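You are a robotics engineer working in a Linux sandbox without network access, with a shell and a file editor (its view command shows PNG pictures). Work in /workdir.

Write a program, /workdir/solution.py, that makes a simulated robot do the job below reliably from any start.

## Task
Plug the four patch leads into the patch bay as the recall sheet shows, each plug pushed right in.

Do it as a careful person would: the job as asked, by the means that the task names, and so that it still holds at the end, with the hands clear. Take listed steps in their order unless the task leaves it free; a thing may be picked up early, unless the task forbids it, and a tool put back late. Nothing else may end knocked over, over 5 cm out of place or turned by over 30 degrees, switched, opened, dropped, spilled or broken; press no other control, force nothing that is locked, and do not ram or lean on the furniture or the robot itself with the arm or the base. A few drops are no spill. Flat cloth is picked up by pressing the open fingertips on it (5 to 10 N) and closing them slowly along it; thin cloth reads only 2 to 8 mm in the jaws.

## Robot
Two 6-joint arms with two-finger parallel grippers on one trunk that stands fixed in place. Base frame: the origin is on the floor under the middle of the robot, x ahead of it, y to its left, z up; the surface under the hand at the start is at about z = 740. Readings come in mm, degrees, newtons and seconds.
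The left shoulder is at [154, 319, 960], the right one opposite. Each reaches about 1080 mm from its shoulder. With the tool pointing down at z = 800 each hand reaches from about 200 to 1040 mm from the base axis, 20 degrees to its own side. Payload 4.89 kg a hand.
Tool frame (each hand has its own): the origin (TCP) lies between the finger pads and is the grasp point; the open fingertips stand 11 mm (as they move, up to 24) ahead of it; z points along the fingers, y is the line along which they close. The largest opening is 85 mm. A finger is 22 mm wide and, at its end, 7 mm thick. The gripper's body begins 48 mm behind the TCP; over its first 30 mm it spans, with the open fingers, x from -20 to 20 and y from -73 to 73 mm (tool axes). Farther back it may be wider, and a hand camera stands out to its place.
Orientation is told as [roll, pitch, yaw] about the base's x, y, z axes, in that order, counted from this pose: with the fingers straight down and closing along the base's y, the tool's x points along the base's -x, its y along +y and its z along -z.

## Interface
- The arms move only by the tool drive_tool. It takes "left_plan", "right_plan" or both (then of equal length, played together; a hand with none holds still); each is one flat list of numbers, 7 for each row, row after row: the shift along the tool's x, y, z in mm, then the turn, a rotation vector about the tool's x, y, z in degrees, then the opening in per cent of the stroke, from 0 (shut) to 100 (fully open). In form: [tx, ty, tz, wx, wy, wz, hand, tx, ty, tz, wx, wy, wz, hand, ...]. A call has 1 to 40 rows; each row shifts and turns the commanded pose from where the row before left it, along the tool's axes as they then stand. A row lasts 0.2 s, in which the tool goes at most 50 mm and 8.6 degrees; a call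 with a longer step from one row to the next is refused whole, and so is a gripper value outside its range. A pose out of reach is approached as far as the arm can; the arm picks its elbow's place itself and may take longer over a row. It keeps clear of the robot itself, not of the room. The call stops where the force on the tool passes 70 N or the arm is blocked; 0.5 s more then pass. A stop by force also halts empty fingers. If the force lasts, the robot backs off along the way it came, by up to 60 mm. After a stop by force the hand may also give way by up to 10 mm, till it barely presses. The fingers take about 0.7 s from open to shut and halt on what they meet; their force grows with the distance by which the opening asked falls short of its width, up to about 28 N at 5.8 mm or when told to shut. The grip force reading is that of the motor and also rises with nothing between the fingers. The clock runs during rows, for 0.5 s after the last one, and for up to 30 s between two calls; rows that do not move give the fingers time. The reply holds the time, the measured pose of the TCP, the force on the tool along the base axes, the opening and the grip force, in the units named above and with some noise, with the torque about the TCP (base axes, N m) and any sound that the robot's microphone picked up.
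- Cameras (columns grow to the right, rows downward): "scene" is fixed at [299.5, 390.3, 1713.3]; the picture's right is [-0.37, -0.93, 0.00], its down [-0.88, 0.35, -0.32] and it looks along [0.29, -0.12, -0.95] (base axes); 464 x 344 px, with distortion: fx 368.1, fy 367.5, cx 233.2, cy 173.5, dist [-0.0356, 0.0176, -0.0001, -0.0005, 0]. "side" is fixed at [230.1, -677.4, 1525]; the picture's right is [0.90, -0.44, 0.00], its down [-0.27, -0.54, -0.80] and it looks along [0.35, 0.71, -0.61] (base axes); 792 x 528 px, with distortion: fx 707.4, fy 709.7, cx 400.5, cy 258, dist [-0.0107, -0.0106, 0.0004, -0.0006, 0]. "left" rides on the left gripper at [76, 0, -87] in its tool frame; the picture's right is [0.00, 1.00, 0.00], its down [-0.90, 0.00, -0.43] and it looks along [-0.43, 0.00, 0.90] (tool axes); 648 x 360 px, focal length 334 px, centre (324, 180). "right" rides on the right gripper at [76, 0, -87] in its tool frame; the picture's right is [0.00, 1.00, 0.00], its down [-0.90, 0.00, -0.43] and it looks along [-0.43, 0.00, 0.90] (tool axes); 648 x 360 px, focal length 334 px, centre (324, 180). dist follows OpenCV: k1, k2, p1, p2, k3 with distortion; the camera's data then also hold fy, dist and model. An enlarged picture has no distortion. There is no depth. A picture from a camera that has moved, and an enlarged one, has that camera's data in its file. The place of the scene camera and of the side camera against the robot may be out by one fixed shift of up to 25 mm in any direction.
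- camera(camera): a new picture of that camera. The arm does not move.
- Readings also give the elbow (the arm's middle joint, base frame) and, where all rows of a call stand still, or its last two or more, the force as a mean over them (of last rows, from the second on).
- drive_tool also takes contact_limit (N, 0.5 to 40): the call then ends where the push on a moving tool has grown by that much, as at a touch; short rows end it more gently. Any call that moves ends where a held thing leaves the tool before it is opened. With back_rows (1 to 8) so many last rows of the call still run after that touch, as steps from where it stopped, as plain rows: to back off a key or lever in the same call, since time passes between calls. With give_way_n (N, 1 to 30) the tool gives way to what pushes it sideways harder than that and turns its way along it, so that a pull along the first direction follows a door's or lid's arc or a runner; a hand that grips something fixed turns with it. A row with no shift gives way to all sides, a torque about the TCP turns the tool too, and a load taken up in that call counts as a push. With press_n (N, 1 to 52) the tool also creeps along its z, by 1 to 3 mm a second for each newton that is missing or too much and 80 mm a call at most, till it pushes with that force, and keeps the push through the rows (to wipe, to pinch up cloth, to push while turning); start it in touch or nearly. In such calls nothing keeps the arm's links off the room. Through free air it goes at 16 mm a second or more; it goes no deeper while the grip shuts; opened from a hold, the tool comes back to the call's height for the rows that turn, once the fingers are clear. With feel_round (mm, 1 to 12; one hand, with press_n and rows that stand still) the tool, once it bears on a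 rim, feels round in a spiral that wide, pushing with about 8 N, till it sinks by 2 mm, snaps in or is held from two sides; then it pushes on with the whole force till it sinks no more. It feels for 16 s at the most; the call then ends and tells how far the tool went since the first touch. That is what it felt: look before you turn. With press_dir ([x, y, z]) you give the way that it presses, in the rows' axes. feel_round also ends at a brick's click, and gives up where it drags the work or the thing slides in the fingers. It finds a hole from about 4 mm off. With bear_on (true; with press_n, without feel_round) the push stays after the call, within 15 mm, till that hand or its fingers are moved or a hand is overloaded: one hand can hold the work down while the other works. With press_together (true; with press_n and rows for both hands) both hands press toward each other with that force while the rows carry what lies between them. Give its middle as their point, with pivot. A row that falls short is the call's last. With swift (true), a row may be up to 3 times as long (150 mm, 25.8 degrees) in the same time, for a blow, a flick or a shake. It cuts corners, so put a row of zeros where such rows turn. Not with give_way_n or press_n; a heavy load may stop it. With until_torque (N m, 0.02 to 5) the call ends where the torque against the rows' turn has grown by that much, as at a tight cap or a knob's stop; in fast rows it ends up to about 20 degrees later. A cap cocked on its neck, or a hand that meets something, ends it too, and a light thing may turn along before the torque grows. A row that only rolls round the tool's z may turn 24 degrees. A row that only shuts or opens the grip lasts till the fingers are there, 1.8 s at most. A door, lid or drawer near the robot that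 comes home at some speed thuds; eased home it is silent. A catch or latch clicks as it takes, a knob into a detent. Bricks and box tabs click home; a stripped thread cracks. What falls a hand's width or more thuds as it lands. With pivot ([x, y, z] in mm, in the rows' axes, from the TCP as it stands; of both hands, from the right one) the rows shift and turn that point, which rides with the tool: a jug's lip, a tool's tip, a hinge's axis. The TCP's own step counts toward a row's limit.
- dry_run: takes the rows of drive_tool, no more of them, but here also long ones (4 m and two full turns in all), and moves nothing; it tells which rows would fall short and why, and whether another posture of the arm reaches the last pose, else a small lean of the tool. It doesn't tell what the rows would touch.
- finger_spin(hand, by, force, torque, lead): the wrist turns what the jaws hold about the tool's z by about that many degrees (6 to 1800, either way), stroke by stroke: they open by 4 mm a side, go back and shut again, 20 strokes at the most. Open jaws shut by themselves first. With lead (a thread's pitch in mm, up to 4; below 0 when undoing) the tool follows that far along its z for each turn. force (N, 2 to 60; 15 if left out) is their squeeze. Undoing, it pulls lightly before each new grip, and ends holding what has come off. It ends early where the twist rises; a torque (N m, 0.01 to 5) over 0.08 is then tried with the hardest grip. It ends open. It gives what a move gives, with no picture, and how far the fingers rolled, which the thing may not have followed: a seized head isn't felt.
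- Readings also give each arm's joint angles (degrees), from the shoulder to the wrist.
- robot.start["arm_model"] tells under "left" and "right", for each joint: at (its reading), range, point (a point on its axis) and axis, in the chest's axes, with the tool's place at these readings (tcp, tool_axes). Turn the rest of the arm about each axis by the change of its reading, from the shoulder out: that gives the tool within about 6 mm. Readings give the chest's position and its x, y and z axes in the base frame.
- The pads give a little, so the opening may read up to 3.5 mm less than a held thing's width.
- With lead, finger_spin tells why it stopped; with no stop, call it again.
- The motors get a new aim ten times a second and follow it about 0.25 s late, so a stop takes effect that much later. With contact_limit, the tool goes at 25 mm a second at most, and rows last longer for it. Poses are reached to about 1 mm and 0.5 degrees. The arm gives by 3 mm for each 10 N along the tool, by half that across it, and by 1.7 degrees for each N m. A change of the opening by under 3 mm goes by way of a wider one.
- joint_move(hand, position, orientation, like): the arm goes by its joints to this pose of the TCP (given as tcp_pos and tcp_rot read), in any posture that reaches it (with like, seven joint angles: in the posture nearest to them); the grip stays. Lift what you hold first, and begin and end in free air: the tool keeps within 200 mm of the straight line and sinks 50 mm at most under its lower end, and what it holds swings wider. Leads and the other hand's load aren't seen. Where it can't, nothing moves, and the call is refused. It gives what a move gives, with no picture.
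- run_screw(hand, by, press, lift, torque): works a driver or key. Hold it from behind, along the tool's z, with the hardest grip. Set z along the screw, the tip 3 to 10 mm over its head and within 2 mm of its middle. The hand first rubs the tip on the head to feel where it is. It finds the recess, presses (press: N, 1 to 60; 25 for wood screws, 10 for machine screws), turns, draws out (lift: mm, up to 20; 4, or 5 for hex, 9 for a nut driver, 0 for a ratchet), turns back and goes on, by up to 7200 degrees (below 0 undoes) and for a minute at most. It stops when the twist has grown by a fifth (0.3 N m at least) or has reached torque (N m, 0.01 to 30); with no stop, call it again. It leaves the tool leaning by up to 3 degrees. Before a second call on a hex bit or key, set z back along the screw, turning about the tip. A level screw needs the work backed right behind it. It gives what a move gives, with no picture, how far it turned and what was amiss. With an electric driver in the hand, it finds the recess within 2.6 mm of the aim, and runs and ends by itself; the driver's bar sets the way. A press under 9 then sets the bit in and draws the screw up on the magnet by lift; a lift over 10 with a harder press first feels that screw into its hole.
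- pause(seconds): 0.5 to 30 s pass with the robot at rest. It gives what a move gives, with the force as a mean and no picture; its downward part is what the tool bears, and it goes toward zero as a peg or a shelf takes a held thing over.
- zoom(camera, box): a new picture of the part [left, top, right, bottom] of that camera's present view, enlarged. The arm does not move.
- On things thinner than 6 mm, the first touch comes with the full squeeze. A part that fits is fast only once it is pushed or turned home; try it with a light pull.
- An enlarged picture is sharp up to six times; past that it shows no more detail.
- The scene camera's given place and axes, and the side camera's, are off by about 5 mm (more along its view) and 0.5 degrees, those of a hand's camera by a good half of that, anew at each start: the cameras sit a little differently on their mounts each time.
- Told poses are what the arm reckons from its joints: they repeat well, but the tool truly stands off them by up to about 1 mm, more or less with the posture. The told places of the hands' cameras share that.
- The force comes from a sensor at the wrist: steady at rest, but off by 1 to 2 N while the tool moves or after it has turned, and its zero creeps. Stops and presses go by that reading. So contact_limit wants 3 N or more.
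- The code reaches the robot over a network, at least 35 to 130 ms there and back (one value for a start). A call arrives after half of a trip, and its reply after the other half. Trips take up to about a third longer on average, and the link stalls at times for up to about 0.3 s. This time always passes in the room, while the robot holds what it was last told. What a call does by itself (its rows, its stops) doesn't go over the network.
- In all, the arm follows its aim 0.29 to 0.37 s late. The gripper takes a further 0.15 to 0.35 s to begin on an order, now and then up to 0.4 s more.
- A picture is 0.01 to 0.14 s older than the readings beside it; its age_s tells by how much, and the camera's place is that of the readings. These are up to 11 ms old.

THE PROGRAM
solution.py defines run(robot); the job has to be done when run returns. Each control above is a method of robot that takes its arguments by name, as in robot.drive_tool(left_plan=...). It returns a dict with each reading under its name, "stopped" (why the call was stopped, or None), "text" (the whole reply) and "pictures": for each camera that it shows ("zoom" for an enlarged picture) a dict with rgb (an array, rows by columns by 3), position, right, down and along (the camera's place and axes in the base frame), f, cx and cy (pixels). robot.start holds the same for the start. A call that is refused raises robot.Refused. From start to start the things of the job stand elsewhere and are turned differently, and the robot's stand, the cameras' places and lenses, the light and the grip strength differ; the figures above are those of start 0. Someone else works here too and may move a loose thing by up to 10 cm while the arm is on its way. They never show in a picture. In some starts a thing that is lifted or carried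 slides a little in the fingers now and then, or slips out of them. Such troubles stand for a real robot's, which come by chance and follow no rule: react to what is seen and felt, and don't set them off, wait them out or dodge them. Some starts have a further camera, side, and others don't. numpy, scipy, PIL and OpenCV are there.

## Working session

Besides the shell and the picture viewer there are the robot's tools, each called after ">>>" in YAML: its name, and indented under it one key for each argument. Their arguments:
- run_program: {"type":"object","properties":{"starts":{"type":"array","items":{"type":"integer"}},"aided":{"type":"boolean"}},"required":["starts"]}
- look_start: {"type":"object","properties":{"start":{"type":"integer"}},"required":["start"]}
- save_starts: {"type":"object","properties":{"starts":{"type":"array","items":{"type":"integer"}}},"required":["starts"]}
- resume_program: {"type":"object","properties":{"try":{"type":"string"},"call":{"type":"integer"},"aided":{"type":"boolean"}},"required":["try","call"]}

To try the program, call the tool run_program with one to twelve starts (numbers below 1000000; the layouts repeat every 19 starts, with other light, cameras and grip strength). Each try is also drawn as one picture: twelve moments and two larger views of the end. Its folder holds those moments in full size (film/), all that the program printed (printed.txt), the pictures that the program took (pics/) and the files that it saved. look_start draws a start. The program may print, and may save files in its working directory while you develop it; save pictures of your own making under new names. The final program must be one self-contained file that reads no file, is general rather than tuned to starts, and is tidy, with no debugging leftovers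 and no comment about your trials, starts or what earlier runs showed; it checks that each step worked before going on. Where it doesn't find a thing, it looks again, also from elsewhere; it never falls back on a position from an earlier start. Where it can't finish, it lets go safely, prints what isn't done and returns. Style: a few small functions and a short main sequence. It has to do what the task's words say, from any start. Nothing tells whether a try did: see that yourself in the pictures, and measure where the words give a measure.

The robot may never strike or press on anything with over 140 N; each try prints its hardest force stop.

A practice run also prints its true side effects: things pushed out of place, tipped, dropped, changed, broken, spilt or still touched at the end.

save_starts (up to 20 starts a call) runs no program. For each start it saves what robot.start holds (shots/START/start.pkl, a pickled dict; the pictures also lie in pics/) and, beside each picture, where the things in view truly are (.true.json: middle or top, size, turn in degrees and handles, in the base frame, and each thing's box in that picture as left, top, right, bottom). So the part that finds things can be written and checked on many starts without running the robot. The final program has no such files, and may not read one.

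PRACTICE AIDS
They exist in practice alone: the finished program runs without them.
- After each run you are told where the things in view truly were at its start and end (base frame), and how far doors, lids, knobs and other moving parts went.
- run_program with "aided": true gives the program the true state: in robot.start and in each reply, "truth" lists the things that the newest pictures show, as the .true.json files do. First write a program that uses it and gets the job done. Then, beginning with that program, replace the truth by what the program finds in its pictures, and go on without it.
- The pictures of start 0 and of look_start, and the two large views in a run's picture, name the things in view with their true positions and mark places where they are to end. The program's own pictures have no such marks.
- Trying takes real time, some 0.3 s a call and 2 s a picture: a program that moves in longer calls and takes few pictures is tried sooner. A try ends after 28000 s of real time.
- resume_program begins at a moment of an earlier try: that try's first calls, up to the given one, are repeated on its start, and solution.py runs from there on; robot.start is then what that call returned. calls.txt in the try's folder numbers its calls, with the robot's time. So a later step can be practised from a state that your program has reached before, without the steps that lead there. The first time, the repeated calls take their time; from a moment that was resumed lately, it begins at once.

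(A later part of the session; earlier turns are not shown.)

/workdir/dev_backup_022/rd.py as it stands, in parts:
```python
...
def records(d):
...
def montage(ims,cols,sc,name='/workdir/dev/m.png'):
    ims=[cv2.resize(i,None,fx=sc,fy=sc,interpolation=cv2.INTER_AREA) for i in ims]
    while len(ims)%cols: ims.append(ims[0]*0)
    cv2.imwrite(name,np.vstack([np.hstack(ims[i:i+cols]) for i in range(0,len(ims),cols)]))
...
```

View /workdir/runs/023_start14/film.png

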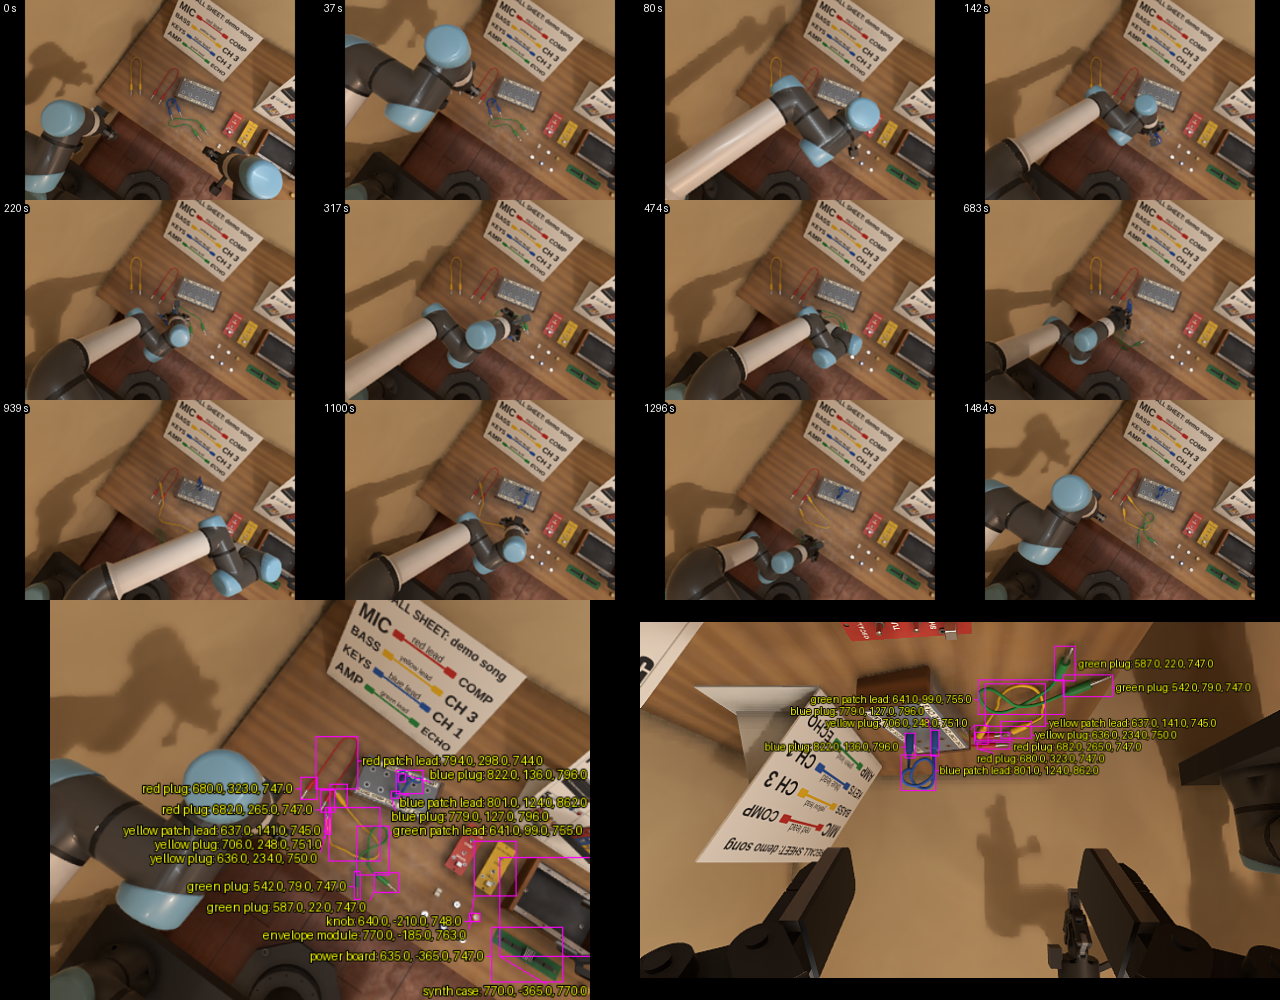

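```bash
cd /workdir; cat dev/rd.py dev/sv2.py; awk '/JOB KEYS/{n++} n>=1 && n<=3' runs/023_start14/log.txt | grep -v 'picture\|travel\|^bay\|standing' | sed 's/ \+/ /g' | cut -c1-190 | head -90
```

```text
import pickle,glob,cv2,sys,numpy as np
def records(d):
    out=[]
    with open(d+'/data.pkl','rb') as f:
        while True:
            try: out.append(pickle.load(f))
            except EOFError: break
    fs=[f for f in sorted(glob.glob(d+'/pics/*.png'),key=lambda f:int(f.split('/')[-1].split('_')[0])) if not f.split('/')[-1].startswith('000_') and f.endswith(('_left.png','_right.png','_zoom.png'))]
    fs=fs[-len(out):]
    for r,f in zip(out,fs): r['file']=f
    return out
def pic(r):
    p=dict(r['pic']); p['rgb']=cv2.imread(r['file'])[...,::-1].copy(); return p
def montage(ims,cols,sc,name='/workdir/dev/m.png'):
    ims=[cv2.resize(i,None,fx=sc,fy=sc,interpolation=cv2.INTER_AREA) for i in ims]
    while len(ims)%cols: ims.append(ims[0]*0)
    cv2.imwrite(name,np.vstack([np.hstack(ims[i:i+cols]) for i in range(0,len(ims),cols)]))
if __name__=='__main__':
    R=records(sys.argv[1]); ims=[]
    for n in sys.argv[4:]:
        im=cv2.imread(R[int(n)-1]['file']); cv2.putText(im,n,(5,25),0,0.8,(0,255,255),2); ims.append(im)
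    montage(ims,int(sys.argv[2]),float(sys.argv[3]))
# montage of survey views over several runs: sv2.py cols scale RUN:view:k,k,k ...
from surv import *
import sys
ims=[]
for a in sys.argv[3:]:
    d,v,ks=a.split(':'); R,bay,white,S=surveys('../runs/'+d)
    for k in ks.split(','):
        n=S[int(k)][int(v)]; im=cv2.imread(R[n-1]['file'])[:270,130:520].copy(); cv2.putText(im,f"{d[4:]} s{k} p{n}",(5,15),0,0.5,(0,255,255),1); ims.append(im)
montage(ims,int(sys.argv[1]),float(sys.argv[2]))
JOB KEYS <blue [687.2 173.6 747. ] [-59. -81. -0.] q0.96> (210, 0, 0, 6.3) False False 6.6
 . 47.3 l [686.8 173.7 966.7] [ -0.3 29.8 -126.2] F [ 4. -2.3 3.2] w 24.9 0.1 [] 
 . 53.5 l [686.9 173.6 836.6] [ 0. 30.2 -126. ] F [-0.4 0. -0.2] w 24.9 0.0 ['contact_limit'] 
close look <blue [687.2 173.6 747. ] [-59. -81. -0.] q0.96> -> <blue [686.2 173. 747. ] [-60. -80. 2.] q0.98> 0.999514 true <blue [685. 172.4 747. ] [-63. -78. 0.] q1.00>
 . 57.1 l [686.8 173. 775.2] [ -0.1 30.2 -127. ] F [0. 0.7 0. ] w 24.9 0.0 ['contact_limit'] 
 . 58.5 l [685.8 173.7 766.7] [ -0.2 29.7 -127.6] F [ 0.1 -0.9 -0.1] w 24.9 0.2 ['contact_limit'] 
 . 60.2 l [685.8 173.7 766.7] [ -0.2 29.7 -127.6] F [-0.1 -0.9 -0.1] w 14.1 43.6 [] 
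 . 62.4 l [685.6 173.8 801.7] [ -0.2 29.7 -127.6] F [-0.3 -0.4 -0.8] w 14.1 43.3 ['contact_limit'] 
 . 64.7 l [685.3 173.9 836.3] [ -0.2 29.7 -127.6] F [ 0.3 0.4 -0.6] w 14.1 43.8 ['contact_limit'] 
 . 73.2 l [ 685.4 173.6 1029.7] [ -0.2 29.7 -127.6] F [-0.3 0.3 0.2] w 14.1 43.4 ['contact_limit'] 
lay down at <blue [595.9 231.2 747. ] [ 0. 100. 0.] q1.00>
 . 80.1 l [ 614.8 60.8 1030.9] [-0.3 5.7 46. ] F [-6.3 4.7 -3.6] w 14.1 44.2 ['contact_limit'] stopped in row 32 (left hand): the force on the tool changed by as much as was asked; the comma
TROUBLE the hand was stopped on its way
 . 91.7 l [613.8 62.4 771.2] [-0.3 5.8 46. ] F [0.2 0.6 1.9] w 14.1 43.5 ['contact_limit'] stopped in row 28 (left hand): the force on the tool changed by as much as was asked; the commanded
 . 93.1 l [613.7 62.4 771.2] [-0.3 5.8 46. ] F [-0.4 0.1 0.1] w 25.3 0.1 [] 
 . 96.4 l [618.2 66.8 830. ] [-0.3 5.8 46. ] F [ 1. 0.5 -1. ] w 25.3 0.0 ['contact_limit'] 
 . 101.0 l [617.4 67.1 920.6] [-0.3 5.8 46. ] F [-0.5 -0.5 0.9] w 25.3 0.0 ['contact_limit'] 
 . 104.5 l [ 537.1 291.4 1084.6] [ 0. -21.9 -30. ] F [ 3.5 -2.8 1.5] w 25.3 0.1 [] 
 . 106.2 l [ 537.2 291.4 1084.6] [ 0. -21.9 -30. ] F [ 3.2 -3.3 1.7] w 0.0 31.5 [] 
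 . 108.3 l [ 586. 88.9 1137.8] [ 20.2 -0.2 -30.1] F [ 3.1 -3.1 2.9] w 0.0 31.5 [] 
 . 110.5 l [ 758. 181.2 1103.4] [ -0.3 14. -30. ] F [ 3. -2.3 2. ] w 0.0 31.7 [] 
 . 112.7 l [ 660.7 332.5 1154.5] [ 0.1 0.2 -30. ] F [ 3.5 -2.7 2.5] w 0.0 31.6 [] 
pair [<yellow [671.6 409.1 746.1] [-82. -57. -5.] q0.91>, <yellow [671.6 409.1 745.6] [-82. -58. 1.] q0.90>]
SURVEY wall 577 kit -49 [] [] r96 r96 y97 b98 b97 g99 g97 missing 1
 loose [<red [693.6 275.3 746.4] [-100. -3. 2.] q0.96>, <red [692.5 323.2 746.5] [-100. -3. 2.] q0.96>, <yellow [672.7 409.8 746.1] [-82. -58. -5.] q0.97>, <blue [618.8 68. 750. ] [67. 72. 2
 option <blue [618.8 68. 750. ] [67. 72. 21.] q0.98> KEYS (210, 0, -8, 6.3) False False 7.15
 option <blue [647.7 25.3 750.3] [ 83. 54. -17.] q0.97> KEYS (45, 0, 25, 14.0) False True 9.74
JOB KEYS <blue [618.8 68. 750. ] [67. 72. 21.] q0.98> (210, 0, -8, 6.3) False False 6.9
 . 125.1 l [598.1 63.1 966.7] [-8. 17.7 43. ] F [-0.2 0.4 0. ] w 24.9 0.1 [] 
 . 131.3 l [597.6 62.5 837.5] [-8.5 17.8 42.8] F [ 0.4 0. -0.2] w 24.9 0.1 ['contact_limit'] 
close look <blue [618.8 68. 750. ] [67. 72. 21.] q0.98> -> <blue [619.5 68.3 750.1] [69. 71. 18.] q0.99> 1.0 true <blue [620.3 69.3 748.2] [70. 70. 9.] q1.00>
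 . 134.9 l [612.5 67.8 777.2] [-8.1 19.5 41.4] F [ 0.1 -0.6 1.2] w 24.9 0.2 ['contact_limit'] 
 . 136.4 l [616. 68.4 770. ] [-8.7 19.6 41.7] F [0.1 1.1 1.6] w 24.9 0.0 ['contact_limit'] 
 . 138.0 l [616. 68.4 769.5] [-8.7 19.6 41.7] F [0.7 0.5 0.9] w 14.1 44.0 [] 
 . 140.2 l [612.5 67.1 803.8] [-8.7 19.6 41.7] F [-0.5 -0.4 -0.9] w 14.1 44.0 ['contact_limit'] 
 . 142.5 l [607.9 66.5 839.4] [-8.7 19.6 41.7] F [-0.2 0.5 -0.4] w 14.1 43.7 ['contact_limit'] 
 . 151.0 l [ 608. 65.9 1030.3] [-8.7 19.6 41.7] F [ 0.1 -0.4 -0.1] w 14.1 43.6 ['contact_limit'] 
lay down at <blue [595.9 231.2 747. ] [ 0. 100. 0.] q1.00>
 . 154.3 l [ 596.3 31.3 1026.5] [-0.2 -0.2 89.9] F [-1.9 1.3 -0.9] w 14.1 43.6 ['contact_limit'] 
 . 167.4 l [595.5 230.7 792.6] [ 0.2 29.9 89.9] F [-0.9 0.9 -0.7] w 14.1 43.9 ['contact_limit'] 
 . 169.6 l [596.5 231.2 767.3] [ 0.2 29.9 89.9] F [0.8 0.1 0.5] w 14.1 44.0 ['contact_limit'] stopped in row 7 (left hand): the force on the tool changed by as much as was asked; the command
 . 171.0 l [596.5 231.2 767.3] [ 0.2 29.9 89.9] F [ 0.5 -0.1 -0.1] w 25.3 0.1 [] 
 . 174.7 l [597.1 266.2 828. ] [ 0.2 29.9 89.9] F [ 0.1 0.2 -0.4] w 25.3 0.0 ['contact_limit'] 
 . 180.1 l [596.5 266.5 937.5] [ 0.2 29.9 89.9] F [ 0.7 0.3 -0.8] w 25.3 0.1 ['contact_limit'] 
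 . 184.8 l [ 492. 292. 1084.7] [ -0.2 -22. -29.9] F [ 5.5 -4.8 2.9] w 25.3 0.0 [] 
 . 186.4 l [ 492.1 292. 1084.6] [ -0.2 -22. -29.9] F [ 5.2 -4.6 2.9] w 0.0 32.1 [] 
 . 188.7 l [ 541.4 88.3 1137.6] [ 20.2 -0.1 -30. ] F [ 4.6 -4.9 3.1] w 0.0 32.1 [] 
 . 190.9 l [ 720.7 181.2 1106.2] [ 0.1 14. -29.9] F [ 4.6 -3.3 3.1] w 0.0 31.6 [] 
 . 193.0 l [ 616.9 332.3 1154.2] [ -0.2 0.1 -30. ] F [ 5.2 -4.1 2.5] w 0.0 31.7 [] 
pair [<blue [599.8 226.7 746.3] [13. 99. 1.] q0.96>, <blue [594.4 183.3 761.9] [-47. -77. -44.] q0.48>]
SURVEY wall 577 kit -49 [] [] r96 r95 y97 y95(e6) b95 b87 g100 g99 missing 0
 loose [<red [692.8 323.1 746.7] [-100. -4. 9.] q0.96>, <red [694. 275.3 746.6] [-100. -3. 8.] q0.95>, <yellow [672.5 409.7 746.4] [-82. -57. -6.] q0.97>, <yellow [646.5 450. 746.2] [-82. -5
 option <blue [599.7 226.4 747. ] [11. 99. 0.] q0.95> KEYS (35, 0, 0, 6.3) True False 6.21
 option <blue [657. 179.2 751.2] [ 82. 55. -18.] q0.87> KEYS (35, 0, 0, 11.0) True False 5.8
JOB KEYS <blue [657. 179.2 751.2] [ 82. 55. -18.] q0.87> (35, 0, 0, 11.0) True False 3.6
 . 209.2 l [658.5 180.5 966.8] [ 0. 24.5 -146.1] F [ 7.6 -6.5 5.2] w 24.9 0.0 [] 
 . 215.4 l [657.7 179.5 838.2] [ 0. 24.5 -146.1] F [ 0.1 -0.1 0.2] w 24.9 0.1 ['contact_limit'] 
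close look <blue [657. 179.2 751.2] [ 82. 55. -18.] q0.87> -> <blue [657.1 179.2 751.4] [ 82. 54. -19.] q0.88> 0.8988508 true <blue [659.7 179.2 751.8] [ 77. 61. -19.] q1.00>
 . 219.0 l [648.1 173.5 776.5] [ -0.1 24.5 -146.6] F [0.4 0.3 0.3] w 24.9 0.1 ['contact_limit'] 
 . 220.2 l [648.1 173.4 770.5] [ 0.1 23.8 -147. ] F [-1.4 1.1 4.1] w 24.9 0.0 ['contact_limit'] 
 . 221.7 l [648.7 172.1 771. ] [ 0.5 23.8 -146.8] F [ 0.9 -2.4 4.4] w 14.1 43.3 [] 
 . 223.9 l [650.4 174.8 803.6] [ 0.1 23.8 -147. ] F [-0.3 0.1 -0.9] w 14.1 44.0 ['contact_limit'] 
 . 226.2 l [653.9 177. 838.7] [ 0.1 23.8 -146.9] F [ 0.3 -0.2 0.1] w 14.1 44.1 ['contact_limit'] 
 . 234.7 l [ 653. 177. 1030.3] [ 0.1 23.8 -146.9] F [-0.2 -0.2 -0.9] w 14.1 44.2 ['contact_limit'] 
insert KEYS back [-1. -0.2 -0. ] 0.0
 . 248.3 l [611.9 91.8 861.8] [ -0.1 -54.6 11.8] F [-5.1 2.6 -2.5] w 14.1 44.1 ['contact_limit'] 
watch 22 <blue [ 3.5 0. 20.7] [82. 0. 57.] q1.00> [611.9 91.8 861.8] [ -0.1 -54.6 11.8] 14.1
SLIP 22 az 12 pitch -15.2 tip 10.4 -1.5 q0.66 
insert KEYS back None inf
lay down at <blue [595.9 31.2 747. ] [ 0. -100. 0.] q1.00>
 . 262.8 l [ 595.2 239.1 1026.9] [-0.1 -0.1 90. ] F [-3. 3.6 -1.8] w 14.1 43.9 ['contact_limit'] 
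 . 276.0 l [595.8 37.9 791.4] [-0.1 20. 90. ] F [ 0.3 1.1 -0.9] w 14.1 43.4 ['contact_limit'] 
 . 278.0 l [595.5 38.5 767.4] [-0.1 19.9 90. ] F [-0.6 0.6 0.1] w 14.1 43.9 ['contact_limit'] stopped in row 6 (left hand): the force on the tool changed by as much as was asked; the command
 . 279.6 l [595.5 38.4 767.4] [-0.1 19.9 90. ] F [-0.7 0.3 0.3] w 25.5 0.1 [] 
 . 283.3 l [595.8 62.5 833. ] [-0.1 19.9 90. ] F [ 0.3 -0.5 -0.4] w 25.5 0.0 ['contact_limit'] 
 . 287.9 l [594.8 62.3 921.5] [-0.1 19.9 90. ] F [ 0.5 -0.4 0.4] w 25.5 0.1 ['contact_limit'] 
 . 292.5 l [ 492.8 291.1 1085.2] [ 0.1 -22. -30.2] F [ 5.1 -4.9 2.8] w 25.5 0.0 [] 
 . 294.2 l [ 492.8 291.1 1085.2] [ 0.1 -22. -30.2] F [ 4.9 -4.5 3.2] w 0.0 35.7 [] 
 . 296.4 l [ 541.9 88.6 1137.9] [ 19.9 -0.1 -30. ] F [ 4. -5.3 3.7] w 0.0 35.5 [] 
 . 298.6 l [ 720.1 182.7 1106.5] [ 0.1 14. -29.7] F [ 5.4 -3. 3.2] w 0.0 35.5 [] 
 . 300.7 l [ 617.3 332.4 1154.5] [ -0.1 0. -30.1] F [ 4.4 -3.6 3.2] w 0.0 35.5 [] 
pair [<green [686.2 5.2 746.3] [-67. -74. 6.] q0.96>, <green [679.9 23.8 748.5] [24. 97. 1.] q0.85>]
SURVEY wall 577 kit -49 [] [] r96 r95 y97 y94 b92 b90 g96 g85(e19) missing 0
 loose [<red [693.1 323.1 746.8] [-100. -4. 9.] q0.96>, <red [693.9 275.3 746.9] [-99. -3. 10.] q0.95>, <yellow [672.4 409.7 746.4] [-82. -57. -6.] q0.97>, <yellow [646.2 449.8 746.2] [-82. 
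 option <blue [654.3 73.3 747. ] [ 81. -59. 0.] q0.92> KEYS (35, 0, 0, 6.3) True False 4.39
 option <blue [594.8 35. 747. ] [ 27. -96. 0.] q0.90> KEYS (35, -15, 0, 6.3) True False 5.59
```

```bash
cd /workdir; for d in runs/023_start5 runs/023_start14; do grep -v 'picture\|^travel\|^bay\|standing' $d/log.txt | grep -B3 'TROUBLE the hand was stopped' | sed 's/ \+/ /g' | cut -c1-140; echo; done
python3 - <<'E'
import re,glob,numpy as np
# force change in uncontrolled calls following a guarded call vs yaw change
for d in sorted(glob.glob('/workdir/runs/02[0-3]_*')):
    rows=[]
    for l in open(d+'/log.txt'):
        m=re.match(r'\s+\. ([\d.]+) l \[(.*?)\] \[(.*?)\] F \[(.*?)\] w ([\d.-]+) \S+ (\[.*?\])',l)
        if m: rows.append((float(m[1]),*[np.array(m[k].split(),float) for k in (2,3,4)],float(m[5]),m[6]))
    ref=None;out=[]
    for a,b in zip(rows,rows[1:]):
        if 'contact' in a[5] and b[5]=='[]' and b[1][2]>950 and (b[4]>20 or b[4]<1):
            dy=abs(b[2][2]-a[2][2])
            if dy>25: out.append(np.linalg.norm(b[3])/dy)
    print(d[14:],len(out),np.round([np.median(out),max(out)],3) if out else '')
E
```

```text
 . 398.1 l [ 539.9 147.8 1029.9] [-0.7 55.3 98.4] F [ 0.3 -0.1 -0.3] w 14.1 31.8 ['contact_limit'] 
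insert BASS back [-0.8 0.5 -0. ] 0.7863226217172492
 . 406.2 l [ 581.5 312.6 1029.9] [ 0.2 -30.7 -26.5] F [-6.3 -2. -6.9] w 14.1 32.0 ['contact_limit'] stopped in row 28 (left hand): the force
TROUBLE the hand was stopped on its way
--
 . 1125.6 l [ 612.8 83.5 1029.2] [ 0.2 30.2 -87.9] F [-0.2 0.1 0.1] w 14.1 31.4 ['contact_limit'] 
lay down at <red [537.3 267.7 747. ] [ 0. 100. 0.] q1.00>
 . 1131.2 l [ 557.1 72. 1030.8] [ 0.1 8.3 41.3] F [6.6 5.5 1.6] w 14.1 31.8 ['contact_limit'] stopped in row 24 (left hand): the force on th
TROUBLE the hand was stopped on its way
--
 . 1270.8 l [ 557.3 15.1 1030.6] [ 8.1 -16. -143.1] F [ 0.1 0.8 -0.4] w 14.1 31.2 ['contact_limit'] 
lay down at <red [537.3 117.7 747. ] [ 0. -100. 0.] q1.00>
 . 1280.9 l [ 543.2 237.4 1030.7] [ 2.2 -4. 29.6] F [7.3 4.7 1. ] w 14.1 31.6 ['contact_limit'] stopped in row 30 (left hand): the force on 
TROUBLE the hand was stopped on its way

 . 73.2 l [ 685.4 173.6 1029.7] [ -0.2 29.7 -127.6] F [-0.3 0.3 0.2] w 14.1 43.4 ['contact_limit'] 
lay down at <blue [595.9 231.2 747. ] [ 0. 100. 0.] q1.00>
 . 80.1 l [ 614.8 60.8 1030.9] [-0.3 5.7 46. ] F [-6.3 4.7 -3.6] w 14.1 44.2 ['contact_limit'] stopped in row 32 (left hand): the force on t
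TROUBLE the hand was stopped on its way
--
 . 1230.2 l [ 624.8 59.1 1030.2] [ 0.3 44.7 94.9] F [ 0.1 0. -0.7] w 14.1 43.4 ['contact_limit'] 
insert BASS back [-0.9 0.3 -0. ] 0.36
 . 1238.6 l [ 607.9 241. 1025.5] [ -0.2 -45.2 -18.2] F [ 5.3 -5.6 2.8] w 14.1 43.7 ['contact_limit'] stopped in row 25 (left hand): the forc
TROUBLE the hand was stopped on its way

020_start1 2 [0.068 0.071]
020_start2 8 [0.075 0.094]
020_start4 2 [0.079 0.103]
020_start8 2 [0.047 0.053]
020_start9 6 [0.043 0.056]
021_start10 3 [0.027 0.052]
021_start12 0 
021_start13 1 [0.042 0.042]
021_start15 2 [0.049 0.054]
021_start17 6 [0.031 0.056]
022_start14 7 [0.05  0.086]
022_start18 6 [0.136 0.189]
022_start5 8 [0.065 0.141]
022_start6 5 [0.078 0.086]
022_start7 4 [0.065 0.075]
023_start0 2 [0.024 0.038]
023_start11 1 [0.023 0.023]
023_start14 9 [0.063 0.074]
023_start3 0 
023_start5 9 [0.069 0.114]
```

```bash
cd /workdir; for d in runs/02[0-3]_*; do echo "${d:5}: $(grep -E '^(held|SLIP)' $d/log.txt | awk '{printf "%s/%s/%s ", $6, $8, $9}')"; done | cut -c1-250; cat runs/023_start14/calls.txt | head -3; cd dev; python3 rd.py ../runs/023_start14 4 0.5 22 28 30 48 85 91 105 108
```

```text
020_start1: 0.2/1.3/0.9 -0.9/-0.5/-0.1 -0.5/1.0/1.1 -0.4/-0.6/-0.2 0.8/1.3/1.6 -0.4/-1.1/-0.2 -2.0/1.9/7.8 -0.3/0.6/0.3 2.2/-2.6/-5.7 1.4/0.3/3.3 -0.4/-0.5/-0.4 -0.3/1.7/2.6 1.1/-2.2/-0.6 0.7/1.5/2.0 -0.4/-0.2/0.1 0.9/0.3/1.4 1.3/-2.3/0.1 
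020_start2: -0.9/1.8/-0.1 -0.3/-0.6/1.0 -2.6/1.6/0.4 0.4/-0.8/0.3 -0.8/1.4/-0.0 0.6/-1.5/0.5 -0.8/1.2/2.5 0.1/-0.5/-0.8 -1.1/-0.0/-0.0 -0.8/0.1/0.2 -1.5/2.2/1.7 -47.7/20.2/12.9 -0.7/0.4/0.1 48.0/-23.5/6.9 3.6/-0.8/1.2 -0.8/0.2/0.7 -3.2/0.9/0.4 -0.2/0
020_start4: -1.2/1.4/0.9 -0.4/-0.1/0.2 -0.5/0.1/1.1 0.0/-0.0/-0.2 0.1/0.5/1.8 -1.0/1.1/0.2 -2.3/2.0/2.1 -1.7/4.0/-10.5 -0.3/0.5/1.8 -1.0/0.7/-0.1 -3.5/3.4/4.2 0.0/-0.2/-0.2 -2.5/2.7/1.9 0.0/-6.8/0.4 -0.2/0.2/0.3 0.7/-0.9/-0.5 -1.5/0.8/1.0 0.0/-0.2/-0
020_start8: -3.5/1.9/1.0 0.3/0.4/1.2 -1.1/0.8/0.8 0.5/0.2/0.6 -1.0/-0.3/0.9 -0.2/1.4/0.9 -0.4/-1.4/2.4 -0.2/1.2/0.5 -1.6/0.7/0.0 13.8/-19.9/-10.9 -3.4/1.1/3.1 -0.5/1.6/0.9 1.3/-0.1/1.0 -0.9/1.0/0.6 -3.8/-0.1/1.1 1.0/-0.8/0.4 
020_start9: -1.4/0.8/0.4 1.1/0.0/0.6 -1.1/1.2/-0.5 0.7/-0.6/0.7 -1.2/1.0/-0.4 -0.1/0.6/0.7 0.7/-1.3/2.0 -0.6/1.9/0.4 -1.2/0.5/-1.1 -4.4/5.0/-13.0 0.1/-0.1/-0.6 4.2/-3.7/13.9 -2.1/-0.2/1.0 -0.4/0.4/-0.2 -0.2/-0.7/1.8 0.3/0.1/7.0 1.0/-0.1/1.3 0.4/-0.1/
021_start10: -29.9/24.7/8.7 8.4/-3.2/1.7 -1.2/2.5/1.6 -0.3/1.7/1.7 -0.5/2.9/3.4 0.3/0.5/1.8 -0.6/2.7/2.2 -0.7/1.4/1.8 -0.1/0.7/1.3 
021_start12: -0.6/1.3/1.1 -0.7/1.9/1.0 -3.6/3.9/1.6 -1.5/1.5/5.7 -0.1/0.2/0.2 -0.7/0.7/0.9 -0.8/1.1/1.2 0.2/1.0/0.9 0.3/-0.2/1.7 
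021_start13: -2.1/1.7/1.3 -9.3/10.4/-7.4 -10.8/12.1/-6.9 -5.1/2.2/5.7 -1.3/1.0/0.3 -1.2/0.7/1.8 0.5/-1.3/1.3 -0.8/0.1/1.8 -0.2/-0.6/4.2 1.1/-0.4/2.5 -0.7/-0.9/2.2 
021_start15: -0.6/0.0/0.0 -1.8/1.6/-0.3 -1.1/1.3/1.2 -2.0/0.5/2.6 -4.7/3.8/1.9 -0.9/0.5/3.2 -0.4/0.5/0.5 -4.9/2.0/1.7 
021_start17: -1.1/0.7/0.9 -2.0/1.1/2.2 -0.5/-0.6/1.3 -0.6/0.3/1.8 -0.4/0.4/2.8 -0.8/0.4/2.0 -1.4/2.1/2.1 -1.5/0.4/2.7 
022_start14: -0.3/-0.5/-3.1 -12.2/9.4/2.4 1.7/-1.2/-0.5 -0.9/-2.0/4.3 0.4/-2.2/1.2 -0.3/-1.2/1.2 
022_start18: -6.6/4.3/0.9 -1.6/0.9/0.5 -2.4/0.4/2.0 -1.0/0.3/5.1 0.2/-0.2/0.2 -6.0/2.7/0.5 -0.0/-3.7/1.4 -3.0/0.7/-2.3 -0.1/0.3/1.0 
022_start5: -4.2/4.9/0.2 -2.6/1.7/1.9 -2.6/3.8/-0.7 -0.7/2.8/2.0 -8.9/5.8/1.3 -0.1/0.1/0.4 29.4/-21.4/7.0 36.8/-20.5/14.8 26.2/-20.1/11.9 -5.1/6.0/3.1 -0.1/0.3/-0.2 0.4/1.3/-1.1 -3.5/6.8/-0.5 0.8/-0.8/0.3 -3.0/4.9/-0.9 -2.7/4.3/-0.5 0.5/0.8/-0.8 -6.2
022_start6: -0.8/2.2/0.5 -0.7/0.8/0.0 -0.5/1.8/-0.5 0.1/1.2/3.7 -5.1/4.5/1.2 -1.0/2.3/0.7 0.4/0.0/1.6 -2.9/1.2/0.7 
022_start7: -5.6/5.0/2.5 -0.2/0.6/0.1 1.9/1.4/2.2 0.7/-0.3/1.1 -1.7/1.0/4.5 -1.0/1.5/4.9 0.0/-0.0/0.1 0.6/-1.0/1.1 -0.2/0.3/4.2 0.6/-0.2/1.9 0.3/-0.2/2.1 
023_start0: -0.9/3.0/1.0 1.0/0.7/1.0 -1.1/3.0/1.0 -1.0/2.6/2.9 -2.3/3.3/1.3 -1.0/2.5/1.7 0.8/2.0/1.1 -0.1/1.2/0.9 
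023_start11: -0.6/-0.3/1.9 -1.5/0.8/1.8 -0.2/-0.6/1.3 -2.5/1.8/7.7 0.7/-1.0/0.4 -0.9/-0.5/2.0 -0.7/-0.5/2.4 0.6/0.0/1.4 -0.8/-1.8/1.8 -1.2/1.2/0.2 
023_start14: -15.2/10.4/-1.5 6.1/-10.2/4.4 -20.4/17.0/2.1 -4.0/3.4/-0.7 -14.0/10.6/-0.0 -0.3/0.8/0.2 -0.1/-1.0/-0.9 -23.9/15.5/9.0 -11.2/10.1/1.9 0.0/0.1/-0.5 9.5/-21.2/0.9 -0.7/0.1/-1.0 -25.0/24.6/4.3 
023_start3: -1.1/1.7/5.5 -0.1/-0.3/0.5 0.9/0.3/0.2 -4.3/3.0/0.9 -1.9/-0.2/7.2 0.1/-0.1/0.2 1.0/-1.0/-0.3 -0.8/0.9/3.0 0.4/0.6/1.5 -0.7/-0.2/1.0 
023_start5: -2.5/3.7/0.7 -3.0/3.6/4.7 0.0/-0.1/0.1 -2.8/2.5/0.4 1.1/1.9/4.2 -32.8/26.9/11.7 1.0/-7.2/5.6 -0.3/0.6/0.2 5.0/-5.3/-3.4 4.5/-7.3/3.5 -1.6/-0.4/0.1 2.7/-0.3/2.7 -2.1/0.3/4.3 
1 3.5 s drive_tool
2 6.5 s drive_tool
3 9.4 s drive_tool
```

View /workdir/dev/m.png

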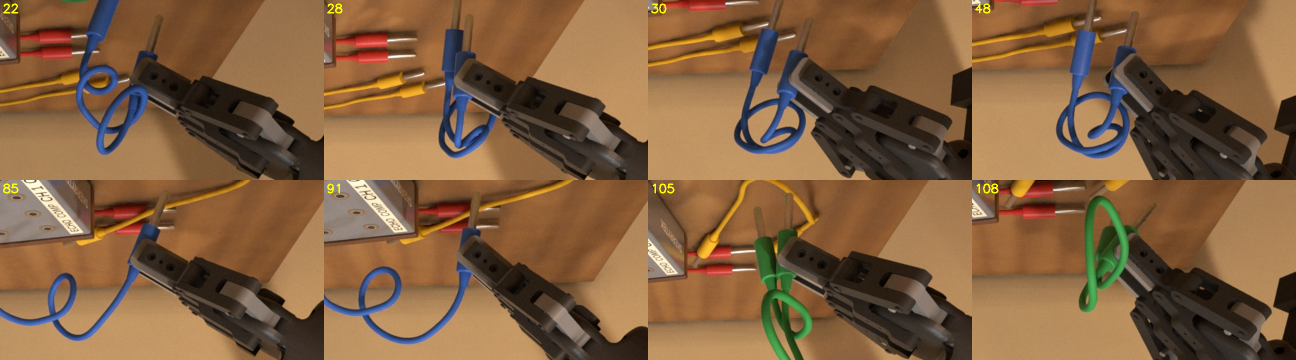

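```bash
cd /workdir/dev; python3 - <<'E'
from rd import *
ims=[]
for d,ns in (('023_start14',(8,10)),('023_start5',(8,10))):
    R=records('../runs/'+d)
    for n in ns: ims.append(cv2.resize(cv2.imread(R[n-1]['file'])[20:270,150:520],None,fx=1.8,fy=1.8,interpolation=cv2.INTER_CUBIC))
montage(ims,2,1.0)
E
```

```text
(no output)
```

View /workdir/dev/m.png

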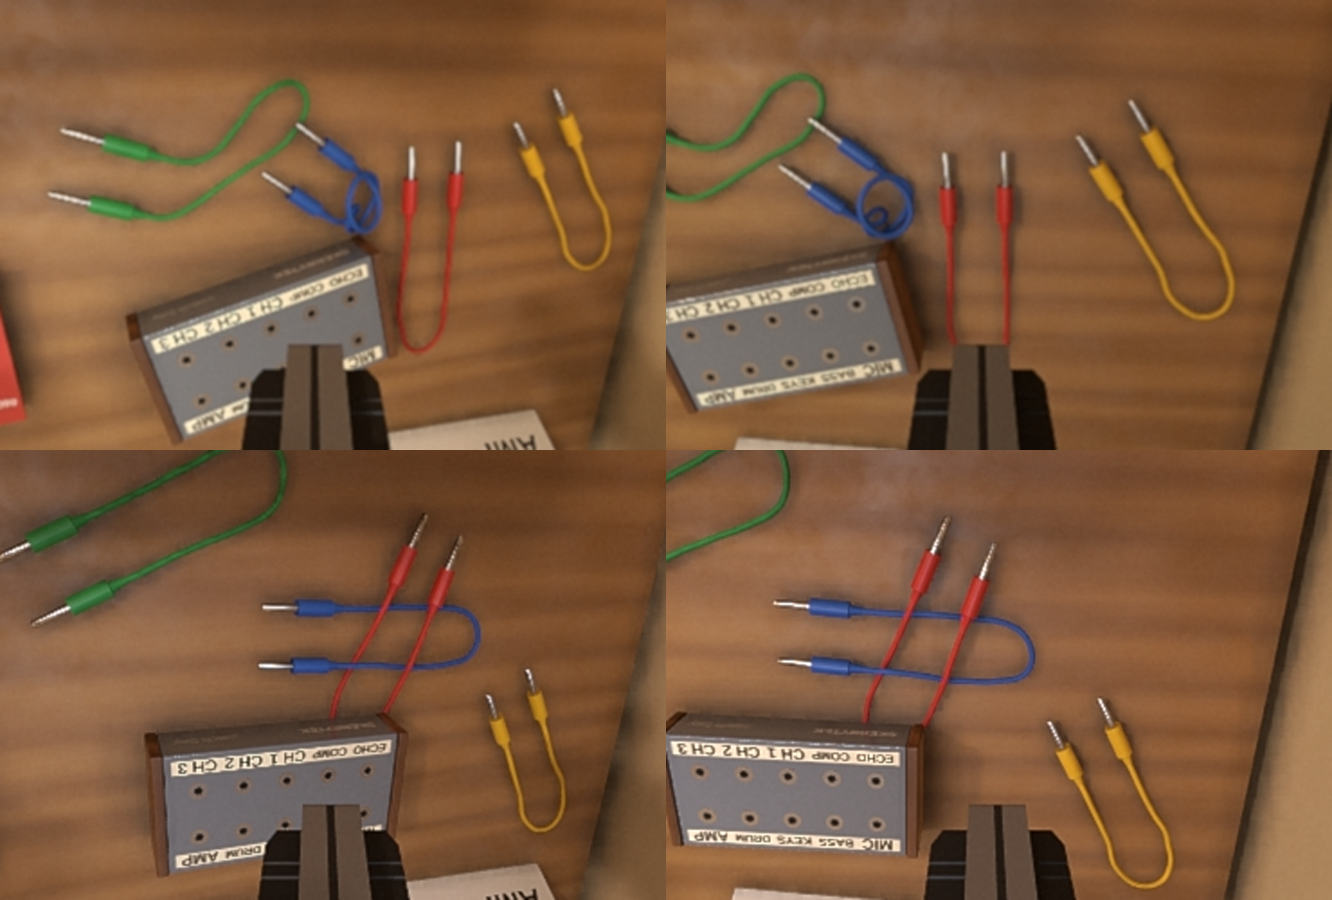

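```bash
cd /workdir; awk '/JOB MIC/{n++} n>=1 && n<=3' runs/023_start5/log.txt | grep -v 'picture\|^travel\|^bay\|standing\|loose\|option\|\[\] *$' | sed 's/ \+/ /g; s/stopped in row \([0-9]*\) (left hand): the force on the tool changed.*/STOP \1/; s/\[.contact_limit.\]//' | cut -c1-150 | head -80
```

```text
JOB MIC <red [595.4 352.6 747. ] [-80. 60. -0.] q0.97> (45, 15, 0, 6.3) True False 1.5
 . 630.5 l [609. 345.5 835.5] [ 0.4 45. -21.6] F [ 0. 0.3 -0.2] w 31.8 0.0  
close look <red [595.4 352.6 747. ] [-80. 60. -0.] q0.97> -> <red [595.6 354. 744.8] [-81. 59. 1.] q0.86> 0.7210362 true <red [596.5 357.2 747. ] [-79
 . 634.3 l [609.6 347.2 772.9] [ -0.1 44.7 -21.4] F [-0.4 -0.5 0.2] w 31.8 0.0  
 . 635.6 l [608.5 346.6 766. ] [ -0.2 45.4 -21. ] F [0.1 0.2 0.2] w 31.8 0.1  
 . 639.5 l [610. 346.4 800.7] [ -0.2 45.1 -21.1] F [ 4.7 -3. -3.6] w 14.1 31.2  
 . 642.0 l [609.4 346.2 835. ] [ -0.3 45.1 -21.2] F [ 3. -3.4 -4.1] w 14.1 31.6  
CAUGHT [ 3. -3.4 -4.1] [ 69.5 -78.8] 38.64501590047834
 . 647.5 l [677.3 268.2 873.9] [ -0.1 45.5 -20.9] F [-0.3 1.4 -1.3] w 14.1 31.9  
 . 649.0 l [677.2 268.5 886.8] [ -0.1 45.4 -21. ] F [-0.2 0.6 -2.4] w 13.7 31.3  STOP 2
 . 650.3 l [677. 268.8 890.8] [ -0.1 45.4 -21. ] F [ 0.4 0.7 -3.6] w 13.7 32.1  STOP 1
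 . 651.5 l [677.2 268.3 893.7] [ -0.1 45.4 -21. ] F [-0.2 1. -3.4] w 13.7 31.8  STOP 1
 . 652.7 l [677.3 268.6 896.8] [ -0.1 45.4 -21. ] F [ 0.5 0.1 -3.2] w 13.7 32.3  STOP 1
 . 654.0 l [677. 269. 899.8] [ -0.1 45.4 -21. ] F [ 0.6 0.8 -3.9] w 13.7 32.2  STOP 1
 . 655.2 l [677.1 269. 902.1] [ -0.1 45.4 -21. ] F [ 0.1 0.2 -4.3] w 13.7 31.3  STOP 1
 . 656.4 l [677.2 268.8 905.7] [ -0.1 45.4 -21. ] F [ 0.4 0.2 -3. ] w 13.7 31.8  STOP 1
 . 657.7 l [676.8 268.8 909.5] [ -0.1 45.4 -21. ] F [ 0.3 0.7 -4.6] w 13.7 31.8  STOP 1
 . 658.9 l [677.4 268.7 912.8] [ -0.1 45.4 -21. ] F [ 0.1 1. -3.5] w 13.7 31.7  STOP 1
 . 660.1 l [677.2 268.3 915.2] [ -0.1 45.3 -21. ] F [ 0.1 -0.2 -3.5] w 13.7 31.7  STOP 1
 . 661.4 l [677.4 268.1 918.1] [ -0.1 45.4 -21. ] F [ 0.3 0.6 -4.4] w 13.7 32.0  STOP 1
 . 662.6 l [676.8 268.6 921.7] [ -0.1 45.4 -21. ] F [-0.2 0.6 -4.9] w 13.7 31.6  STOP 1
 . 663.8 l [677.1 269. 923.9] [ -0.1 45.4 -21. ] F [ 0.1 0.6 -5. ] w 13.7 32.0  STOP 1
 . 665.0 l [677.5 268.5 926.9] [ -0.1 45.4 -21. ] F [ 0.6 1.1 -6.3] w 13.7 32.2  STOP 1
 . 666.3 l [677.4 268.5 929.5] [ -0.1 45.4 -21. ] F [-0.3 -0.5 -5.5] w 13.7 31.6  STOP 1
 . 667.5 l [676.8 268.4 931.8] [ -0.1 45.4 -21. ] F [ 0. 0.3 -7.3] w 13.7 31.3  STOP 1
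TROUBLE the lead is caught or was lost
 . 671.4 l [678. 268. 860.3] [ -0.1 45.3 -21. ] F [0.2 0.5 0.9] w 13.7 31.8  STOP 9
 . 676.3 l [717.4 252.7 903.2] [ -0.1 45.3 -21. ] F [-0.3 0.4 -0.2] w 24.8 0.0  ['heard: thud']
 . 679.0 l [699.3 249.5 938. ] [ -0.1 45.3 -21. ] F [0.6 0. 0.7] w 24.8 0.0  
BAY MOVED [742.3 167.7 790.4] -2.7214028986386265 -> [732.4 161.8 790. ] 4.695822156590744
SURVEY wall 576 kit -23 ['AMP', 'BASS', 'CH 1', 'KEYS'] [] r100 r99 y73 g100 missing 0
JOB MIC <red [541.8 218.5 747. ] [-99. 12. 0.] q1.00> (35, 0, 0, 6.3) True False 1.6
 . 708.5 l [554.4 216.3 836.1] [ 0. 35.1 -7. ] F [1.4 0.4 0.8] w 24.8 0.1  
close look <red [541.8 218.5 747. ] [-99. 12. 0.] q1.00> -> <red [541.4 219.9 745.2] [-99. 12. -0.] q0.91> 0.8388795 true <red [539.4 222.6 747. ] [-9
 . 712.3 l [554. 218.3 775.3] [ 0. 35.1 -7. ] F [-0.5 -0.7 0.6] w 24.8 0.1  
 . 713.9 l [554.4 218.3 766.7] [ 0. 35.1 -7. ] F [-0.5 -0.1 -0.4] w 24.8 0.2  
 . 717.8 l [556. 218.5 800.8] [ 0.1 34.9 -6.9] F [ 5.4 0.7 -3. ] w 14.1 31.8  
 . 720.1 l [556.7 219.1 831.3] [ 0.1 34.7 -6.9] F [ 3.2 -0.4 -2.7] w 14.1 31.6  STOP 4
CAUGHT [ 3.2 -0.4 -2.7] [108.2 -13.5] 42.923358454180345
 . 725.7 l [658.4 206.9 871.4] [ 0.1 35.4 -7. ] F [-2.1 -0.1 -2.8] w 13.7 31.7  STOP 9
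 . 726.9 l [656.9 207. 875.1] [ 0.1 35.3 -7. ] F [-1.6 0.6 -3.3] w 14.1 31.7  STOP 1
CAUGHT [-1.6 0.6 -3.3] [-65.5 24.6] 9.03819116278683
 . 729.4 l [625.6 219.3 879. ] [ 0.1 35.3 -7. ] F [ 0.5 0.1 -6.6] w 14.1 31.0  STOP 4
 . 730.5 l [625. 219.4 880.6] [ 0.1 35.2 -7. ] F [ 0.7 0. -5.2] w 14.1 31.7  STOP 1
 . 731.7 l [624.8 219.4 883.1] [ 0.1 35.3 -7. ] F [ 1.2 -0.4 -6.4] w 14.1 31.9  STOP 1
 . 732.9 l [624.9 219.3 885.6] [ 0.1 35.3 -7. ] F [ 0.4 -0.1 -5.8] w 14.1 31.7  STOP 1
 . 734.1 l [625. 220.1 887.8] [ 0.1 35.3 -7. ] F [ 0.8 -0.2 -6.6] w 14.1 31.6  STOP 1
 . 735.3 l [624.7 219.5 889.7] [ 0.1 35.3 -7. ] F [ 0.8 0. -7.1] w 14.1 31.7  STOP 1
 . 736.5 l [624.5 219.4 891.1] [ 0.1 35.3 -7. ] F [ 1.3 -0.2 -7.5] w 14.1 32.0  STOP 1
 . 737.7 l [625.2 219.4 893.9] [ 0.1 35.2 -6.9] F [-0.5 0.3 -5.9] w 14.1 31.7  STOP 1
 . 738.9 l [624.9 219.7 895.2] [ 0.1 35.2 -6.9] F [ 1.3 -0.2 -7.3] w 14.1 31.7  STOP 1
 . 740.0 l [624.7 219.8 896.7] [ 0.1 35.3 -6.9] F [ 1.2 0.6 -8.2] w 14.1 30.9  STOP 1
 . 741.2 l [624.5 219.2 897.9] [ 0.1 35.3 -6.9] F [ 1. -0.1 -8.7] w 14.1 31.8  STOP 1
 . 742.4 l [624.8 219.7 900. ] [ 0.1 35.3 -6.9] F [ 0.7 0. -8.9] w 14.1 32.0  STOP 1
 . 743.7 l [625.4 219.3 906.2] [ 0.1 35.2 -7. ] F [-0.1 0.5 -3.2] w 14.1 31.7  STOP 2
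 . 745.0 l [624.6 219.7 911.1] [ 0.1 35.2 -6.9] F [ 1.5 -0.6 -4.8] w 14.1 31.8  STOP 2
CAUGHT [ 1.5 -0.6 -4.8] [ 53.5 -21.4] 1.4312781287843848
 . 748.0 l [666.8 202.7 909.7] [ 0.1 35.5 -6.9] F [-2.9 1.6 -6.7] w 14.1 31.7  STOP 4
 . 749.3 l [666.3 202.8 918.5] [ 0.1 35.3 -6.9] F [-1.5 0.7 -4.4] w 14.1 32.2  STOP 2
CAUGHT [-1.5 0.7 -4.4] [-60.9 28.4] 4.213607302495802
 . 753.0 l [606.8 230.9 921.2] [ 0.1 35.2 -7. ] F [ 2.3 -0.5 -6.5] w 14.1 31.2  
 . 754.1 l [607. 231.1 923.6] [ 0.1 35.2 -7. ] F [-0.1 0.6 -3.3] w 14.1 32.1  STOP 1
TROUBLE the lead is caught or was lost
 . 758.3 l [606.5 231.1 846.3] [ 0.1 35.1 -6.9] F [0.1 0.5 0. ] w 14.1 31.8  STOP 10
 . 763.1 l [641. 226.5 895.2] [ 0.1 35.1 -6.9] F [ 0.7 0.1 -0.7] w 24.8 0.0  
 . 765.8 l [640.8 226.5 933.6] [ 0.1 35.1 -6.9] F [-0.3 -0.2 0.9] w 24.8 0.1  
BAY MOVED [732.4 161.8 790. ] 4.695822156590744 -> [726. 156.8 790. ] 9.39648347841412
SURVEY wall 576 kit -23 ['AMP', 'BASS', 'CH 1', 'KEYS'] [] r98 r97 g99 missing 1
JOB MIC <red [545.2 332.4 747. ] [-99. 17. -0.] q0.98> (45, 0, 0, 6.3) True False 1.7
 . 796.4 l [560.3 330. 835.6] [-0.1 44.8 -9.5] F [ 0.6 -0.2 0.4] w 24.8 0.0  
close look <red [545.2 332.4 747. ] [-99. 17. -0.] q0.98> -> <red [545.1 334.1 745.2] [-99. 14. -1.] q0.94> 0.9519226 true <red [545.2 336.1 749.4] [-
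 . 800.4 l [559.8 331.9 773.1] [-0.1 45. -7.9] F [ 0.3 1.3 -0.5] w 24.8 0.1  
 . 801.7 l [560.6 332.3 765.9] [-0.1 45. -8.5] F [-0.2 -0.2 0.3] w 24.8 0.0  
 . 806.0 l [560.4 332. 800.5] [-0.1 45. -8.5] F [ 0.4 -0.7 -0.4] w 14.1 31.9  
 . 808.3 l [561. 331.7 835.1] [-0.2 45. -8.5] F [ 2.1 -1.8 -2.4] w 14.1 31.1  
CAUGHT [ 2.1 -1.8 -2.4] [ 83.2 -71.3] 42.005429882034406
 . 813.9 l [643.6 260.5 876.4] [-0.1 45.1 -8.5] F [-1. -0.1 -0.8] w 14.1 31.8  
 . 816.0 l [643. 260.6 899.9] [-0.1 45.1 -8.5] F [ 0.3 -0.4 -1.7] w 14.1 32.0  STOP 3
 . 817.4 l [643.1 260.3 907.7] [-0.1 45.2 -8.5] F [-1.5 -0.8 -4.2] w 14.1 31.6  STOP 2
CAUGHT [-1.5 -0.8 -4.2] [-59.9 -31.9] 5.216528982798252
```

```bash
cd /workdir; awk '/JOB MIC/{n++} n>=3 && n<=3' runs/023_start5/log.txt | grep -v 'picture\|^travel\|^bay\|standing\|loose\|\[\] *$' | sed 's/ \+/ /g; s/stopped in row \([0-9]*\) (left hand): the force on the tool changed.*/STOP \1/; s/\[.contact_limit.\]//' | cut -c1-150 | sed -n 12,45p; cd dev; python3 sv2.py 4 0.85 023_start5:1:4,5,6,7,8,9,10,11,12,13,14,15
```

```text
CAUGHT [-1.5 -0.8 -4.2] [-59.9 -31.9] 5.216528982798252
 . 820.2 l [606.2 239.7 910.6] [-0.1 45.1 -8.4] F [ 2.3 0.3 -5.3] w 14.1 31.4  STOP 4
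 . 821.7 l [606. 240.1 921.8] [-0.1 45. -8.4] F [ 0.4 -0.4 -3.3] w 13.7 31.4  STOP 2
 . 822.9 l [606.5 240. 926.1] [-0.1 45. -8.4] F [ 1.4 0.4 -4. ] w 13.7 31.4  STOP 1
 . 824.1 l [607. 240.1 929.6] [-0.1 45. -8.4] F [ 0.7 0.1 -4.4] w 13.7 32.1  STOP 1
 . 825.4 l [606.1 239.7 932.9] [-0.1 45. -8.4] F [ 0.4 -0.5 -4.4] w 13.7 31.9  STOP 1
 . 826.6 l [606. 239.9 936.5] [-0.1 45. -8.4] F [ 0.5 0.6 -1.9] w 13.7 31.6  STOP 1
 . 828.3 l [606.1 240.2 951.5] [ 0. 45. -8.4] F [ 0.9 0.2 -4.8] w 13.7 32.0  STOP 2
 . 829.6 l [606.2 240.6 957. ] [-0.1 45. -8.4] F [ 0.3 0. -2.3] w 13.7 31.7  STOP 2
 . 831.1 l [605.9 239.9 969.2] [-0.1 45. -8.5] F [-0.2 -0.2 0.7] w 13.7 32.1  STOP 2
 . 834.5 l [ 606.1 239.9 1028.2] [-0.1 45. -8.5] F [-0.3 -0.1 -1.8] w 13.7 31.9  
insert MIC back [-1. -0.2 -0. ] 0.1961908874574096
 . 846.5 l [519.6 198.2 861.5] [ 0.5 -45. 9. ] F [ 1.5 4.4 -4.3] w 13.7 31.8  
watch 70 <red [-2.3 0. 23.8] [71. 0. 71.] q1.00> [519.6 198.2 861.5] [ 0.5 -45. 9. ] 13.7
SLIP 70 az 9 pitch -32.8 tip 26.9 11.7 q0.67 | err -1.7 1.2 -2.3 y 0.1
insert MIC back None inf
lay down at <red [537.3 92.7 747. ] [ 0. -100. 0.] q1.00>
 . 859.5 l [ 537.1 300.5 1027.6] [ 0.1 0.1 90.2] F [4.2 1. 2.4] w 13.7 31.9  
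 . 872.8 l [538.3 99.3 793.1] [-0.4 12.3 90.2] F [0.2 0. 0.9] w 13.7 31.7  
 . 874.9 l [536.9 100.3 768.7] [-0.4 12.3 90.2] F [-0.4 0.3 0.6] w 13.7 32.1  
 . 880.2 l [536.7 114.7 836.6] [ 0. 12.5 90.3] F [ 0.7 0.8 -0.5] w 24.8 0.1  
 . 884.8 l [536.3 115. 923.4] [ 0. 12.5 90.3] F [-0.4 -0.2 0. ] w 24.8 0.1  
SURVEY wall 576 kit -23 ['AMP', 'BASS', 'CH 1', 'KEYS'] [] r100 r97 y90(e7) g100 missing 0
 option <yellow [614.1 254.7 753.9] [-95. -18. -25.] q0.90> CH 3 (35, 0, 25, 8.5) True False 5.65
JOB CH 3 <yellow [614.1 254.7 753.9] [-95. -18. -25.] q0.90> (35, 0, 25, 8.5) True False 4.1
 . 912.3 l [600.5 289.2 834. ] [-25.6 17.3 -4.2] F [0.8 0. 0.2] w 24.8 0.1  
close look <yellow [614.1 254.7 753.9] [-95. -18. -25.] q0.90> -> <yellow [614.3 255.4 751.1] [-97. -18. -19.] q0.89> 0.8800419 true <yellow [607.1 25
 . 916.2 l [621.4 267.4 776.4] [-26.1 20.9 -4.4] F [ 0.1 -0.2 0. ] w 24.8 0.4  
 . 917.6 l [623. 265.9 772.5] [-26.4 21.3 -4.5] F [0. 0. 2.] w 24.8 0.1  STOP 3
 . 921.6 l [618.6 273.2 806.1] [-26.4 21.2 -4.5] F [-0.3 0.1 0.1] w 14.1 31.7  
 . 923.9 l [614.2 280. 840.1] [-26.4 21.2 -4.5] F [ 0.5 -0.5 -0.3] w 14.1 31.5  
insert CH 3 back [-1. -0.2 -0. ] 0.0
 . 934.1 l [600.8 60.9 860. ] [ 0.4 -54.8 9.2] F [ 0.6 3.1 -4.9] w 14.1 31.9  
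watch 76 <yellow [ 1.3 0. 22.3] [82. 0. 57.] q1.00> [600.8 60.9 860. ] [ 0.4 -54.8 9.2] 14.1
```

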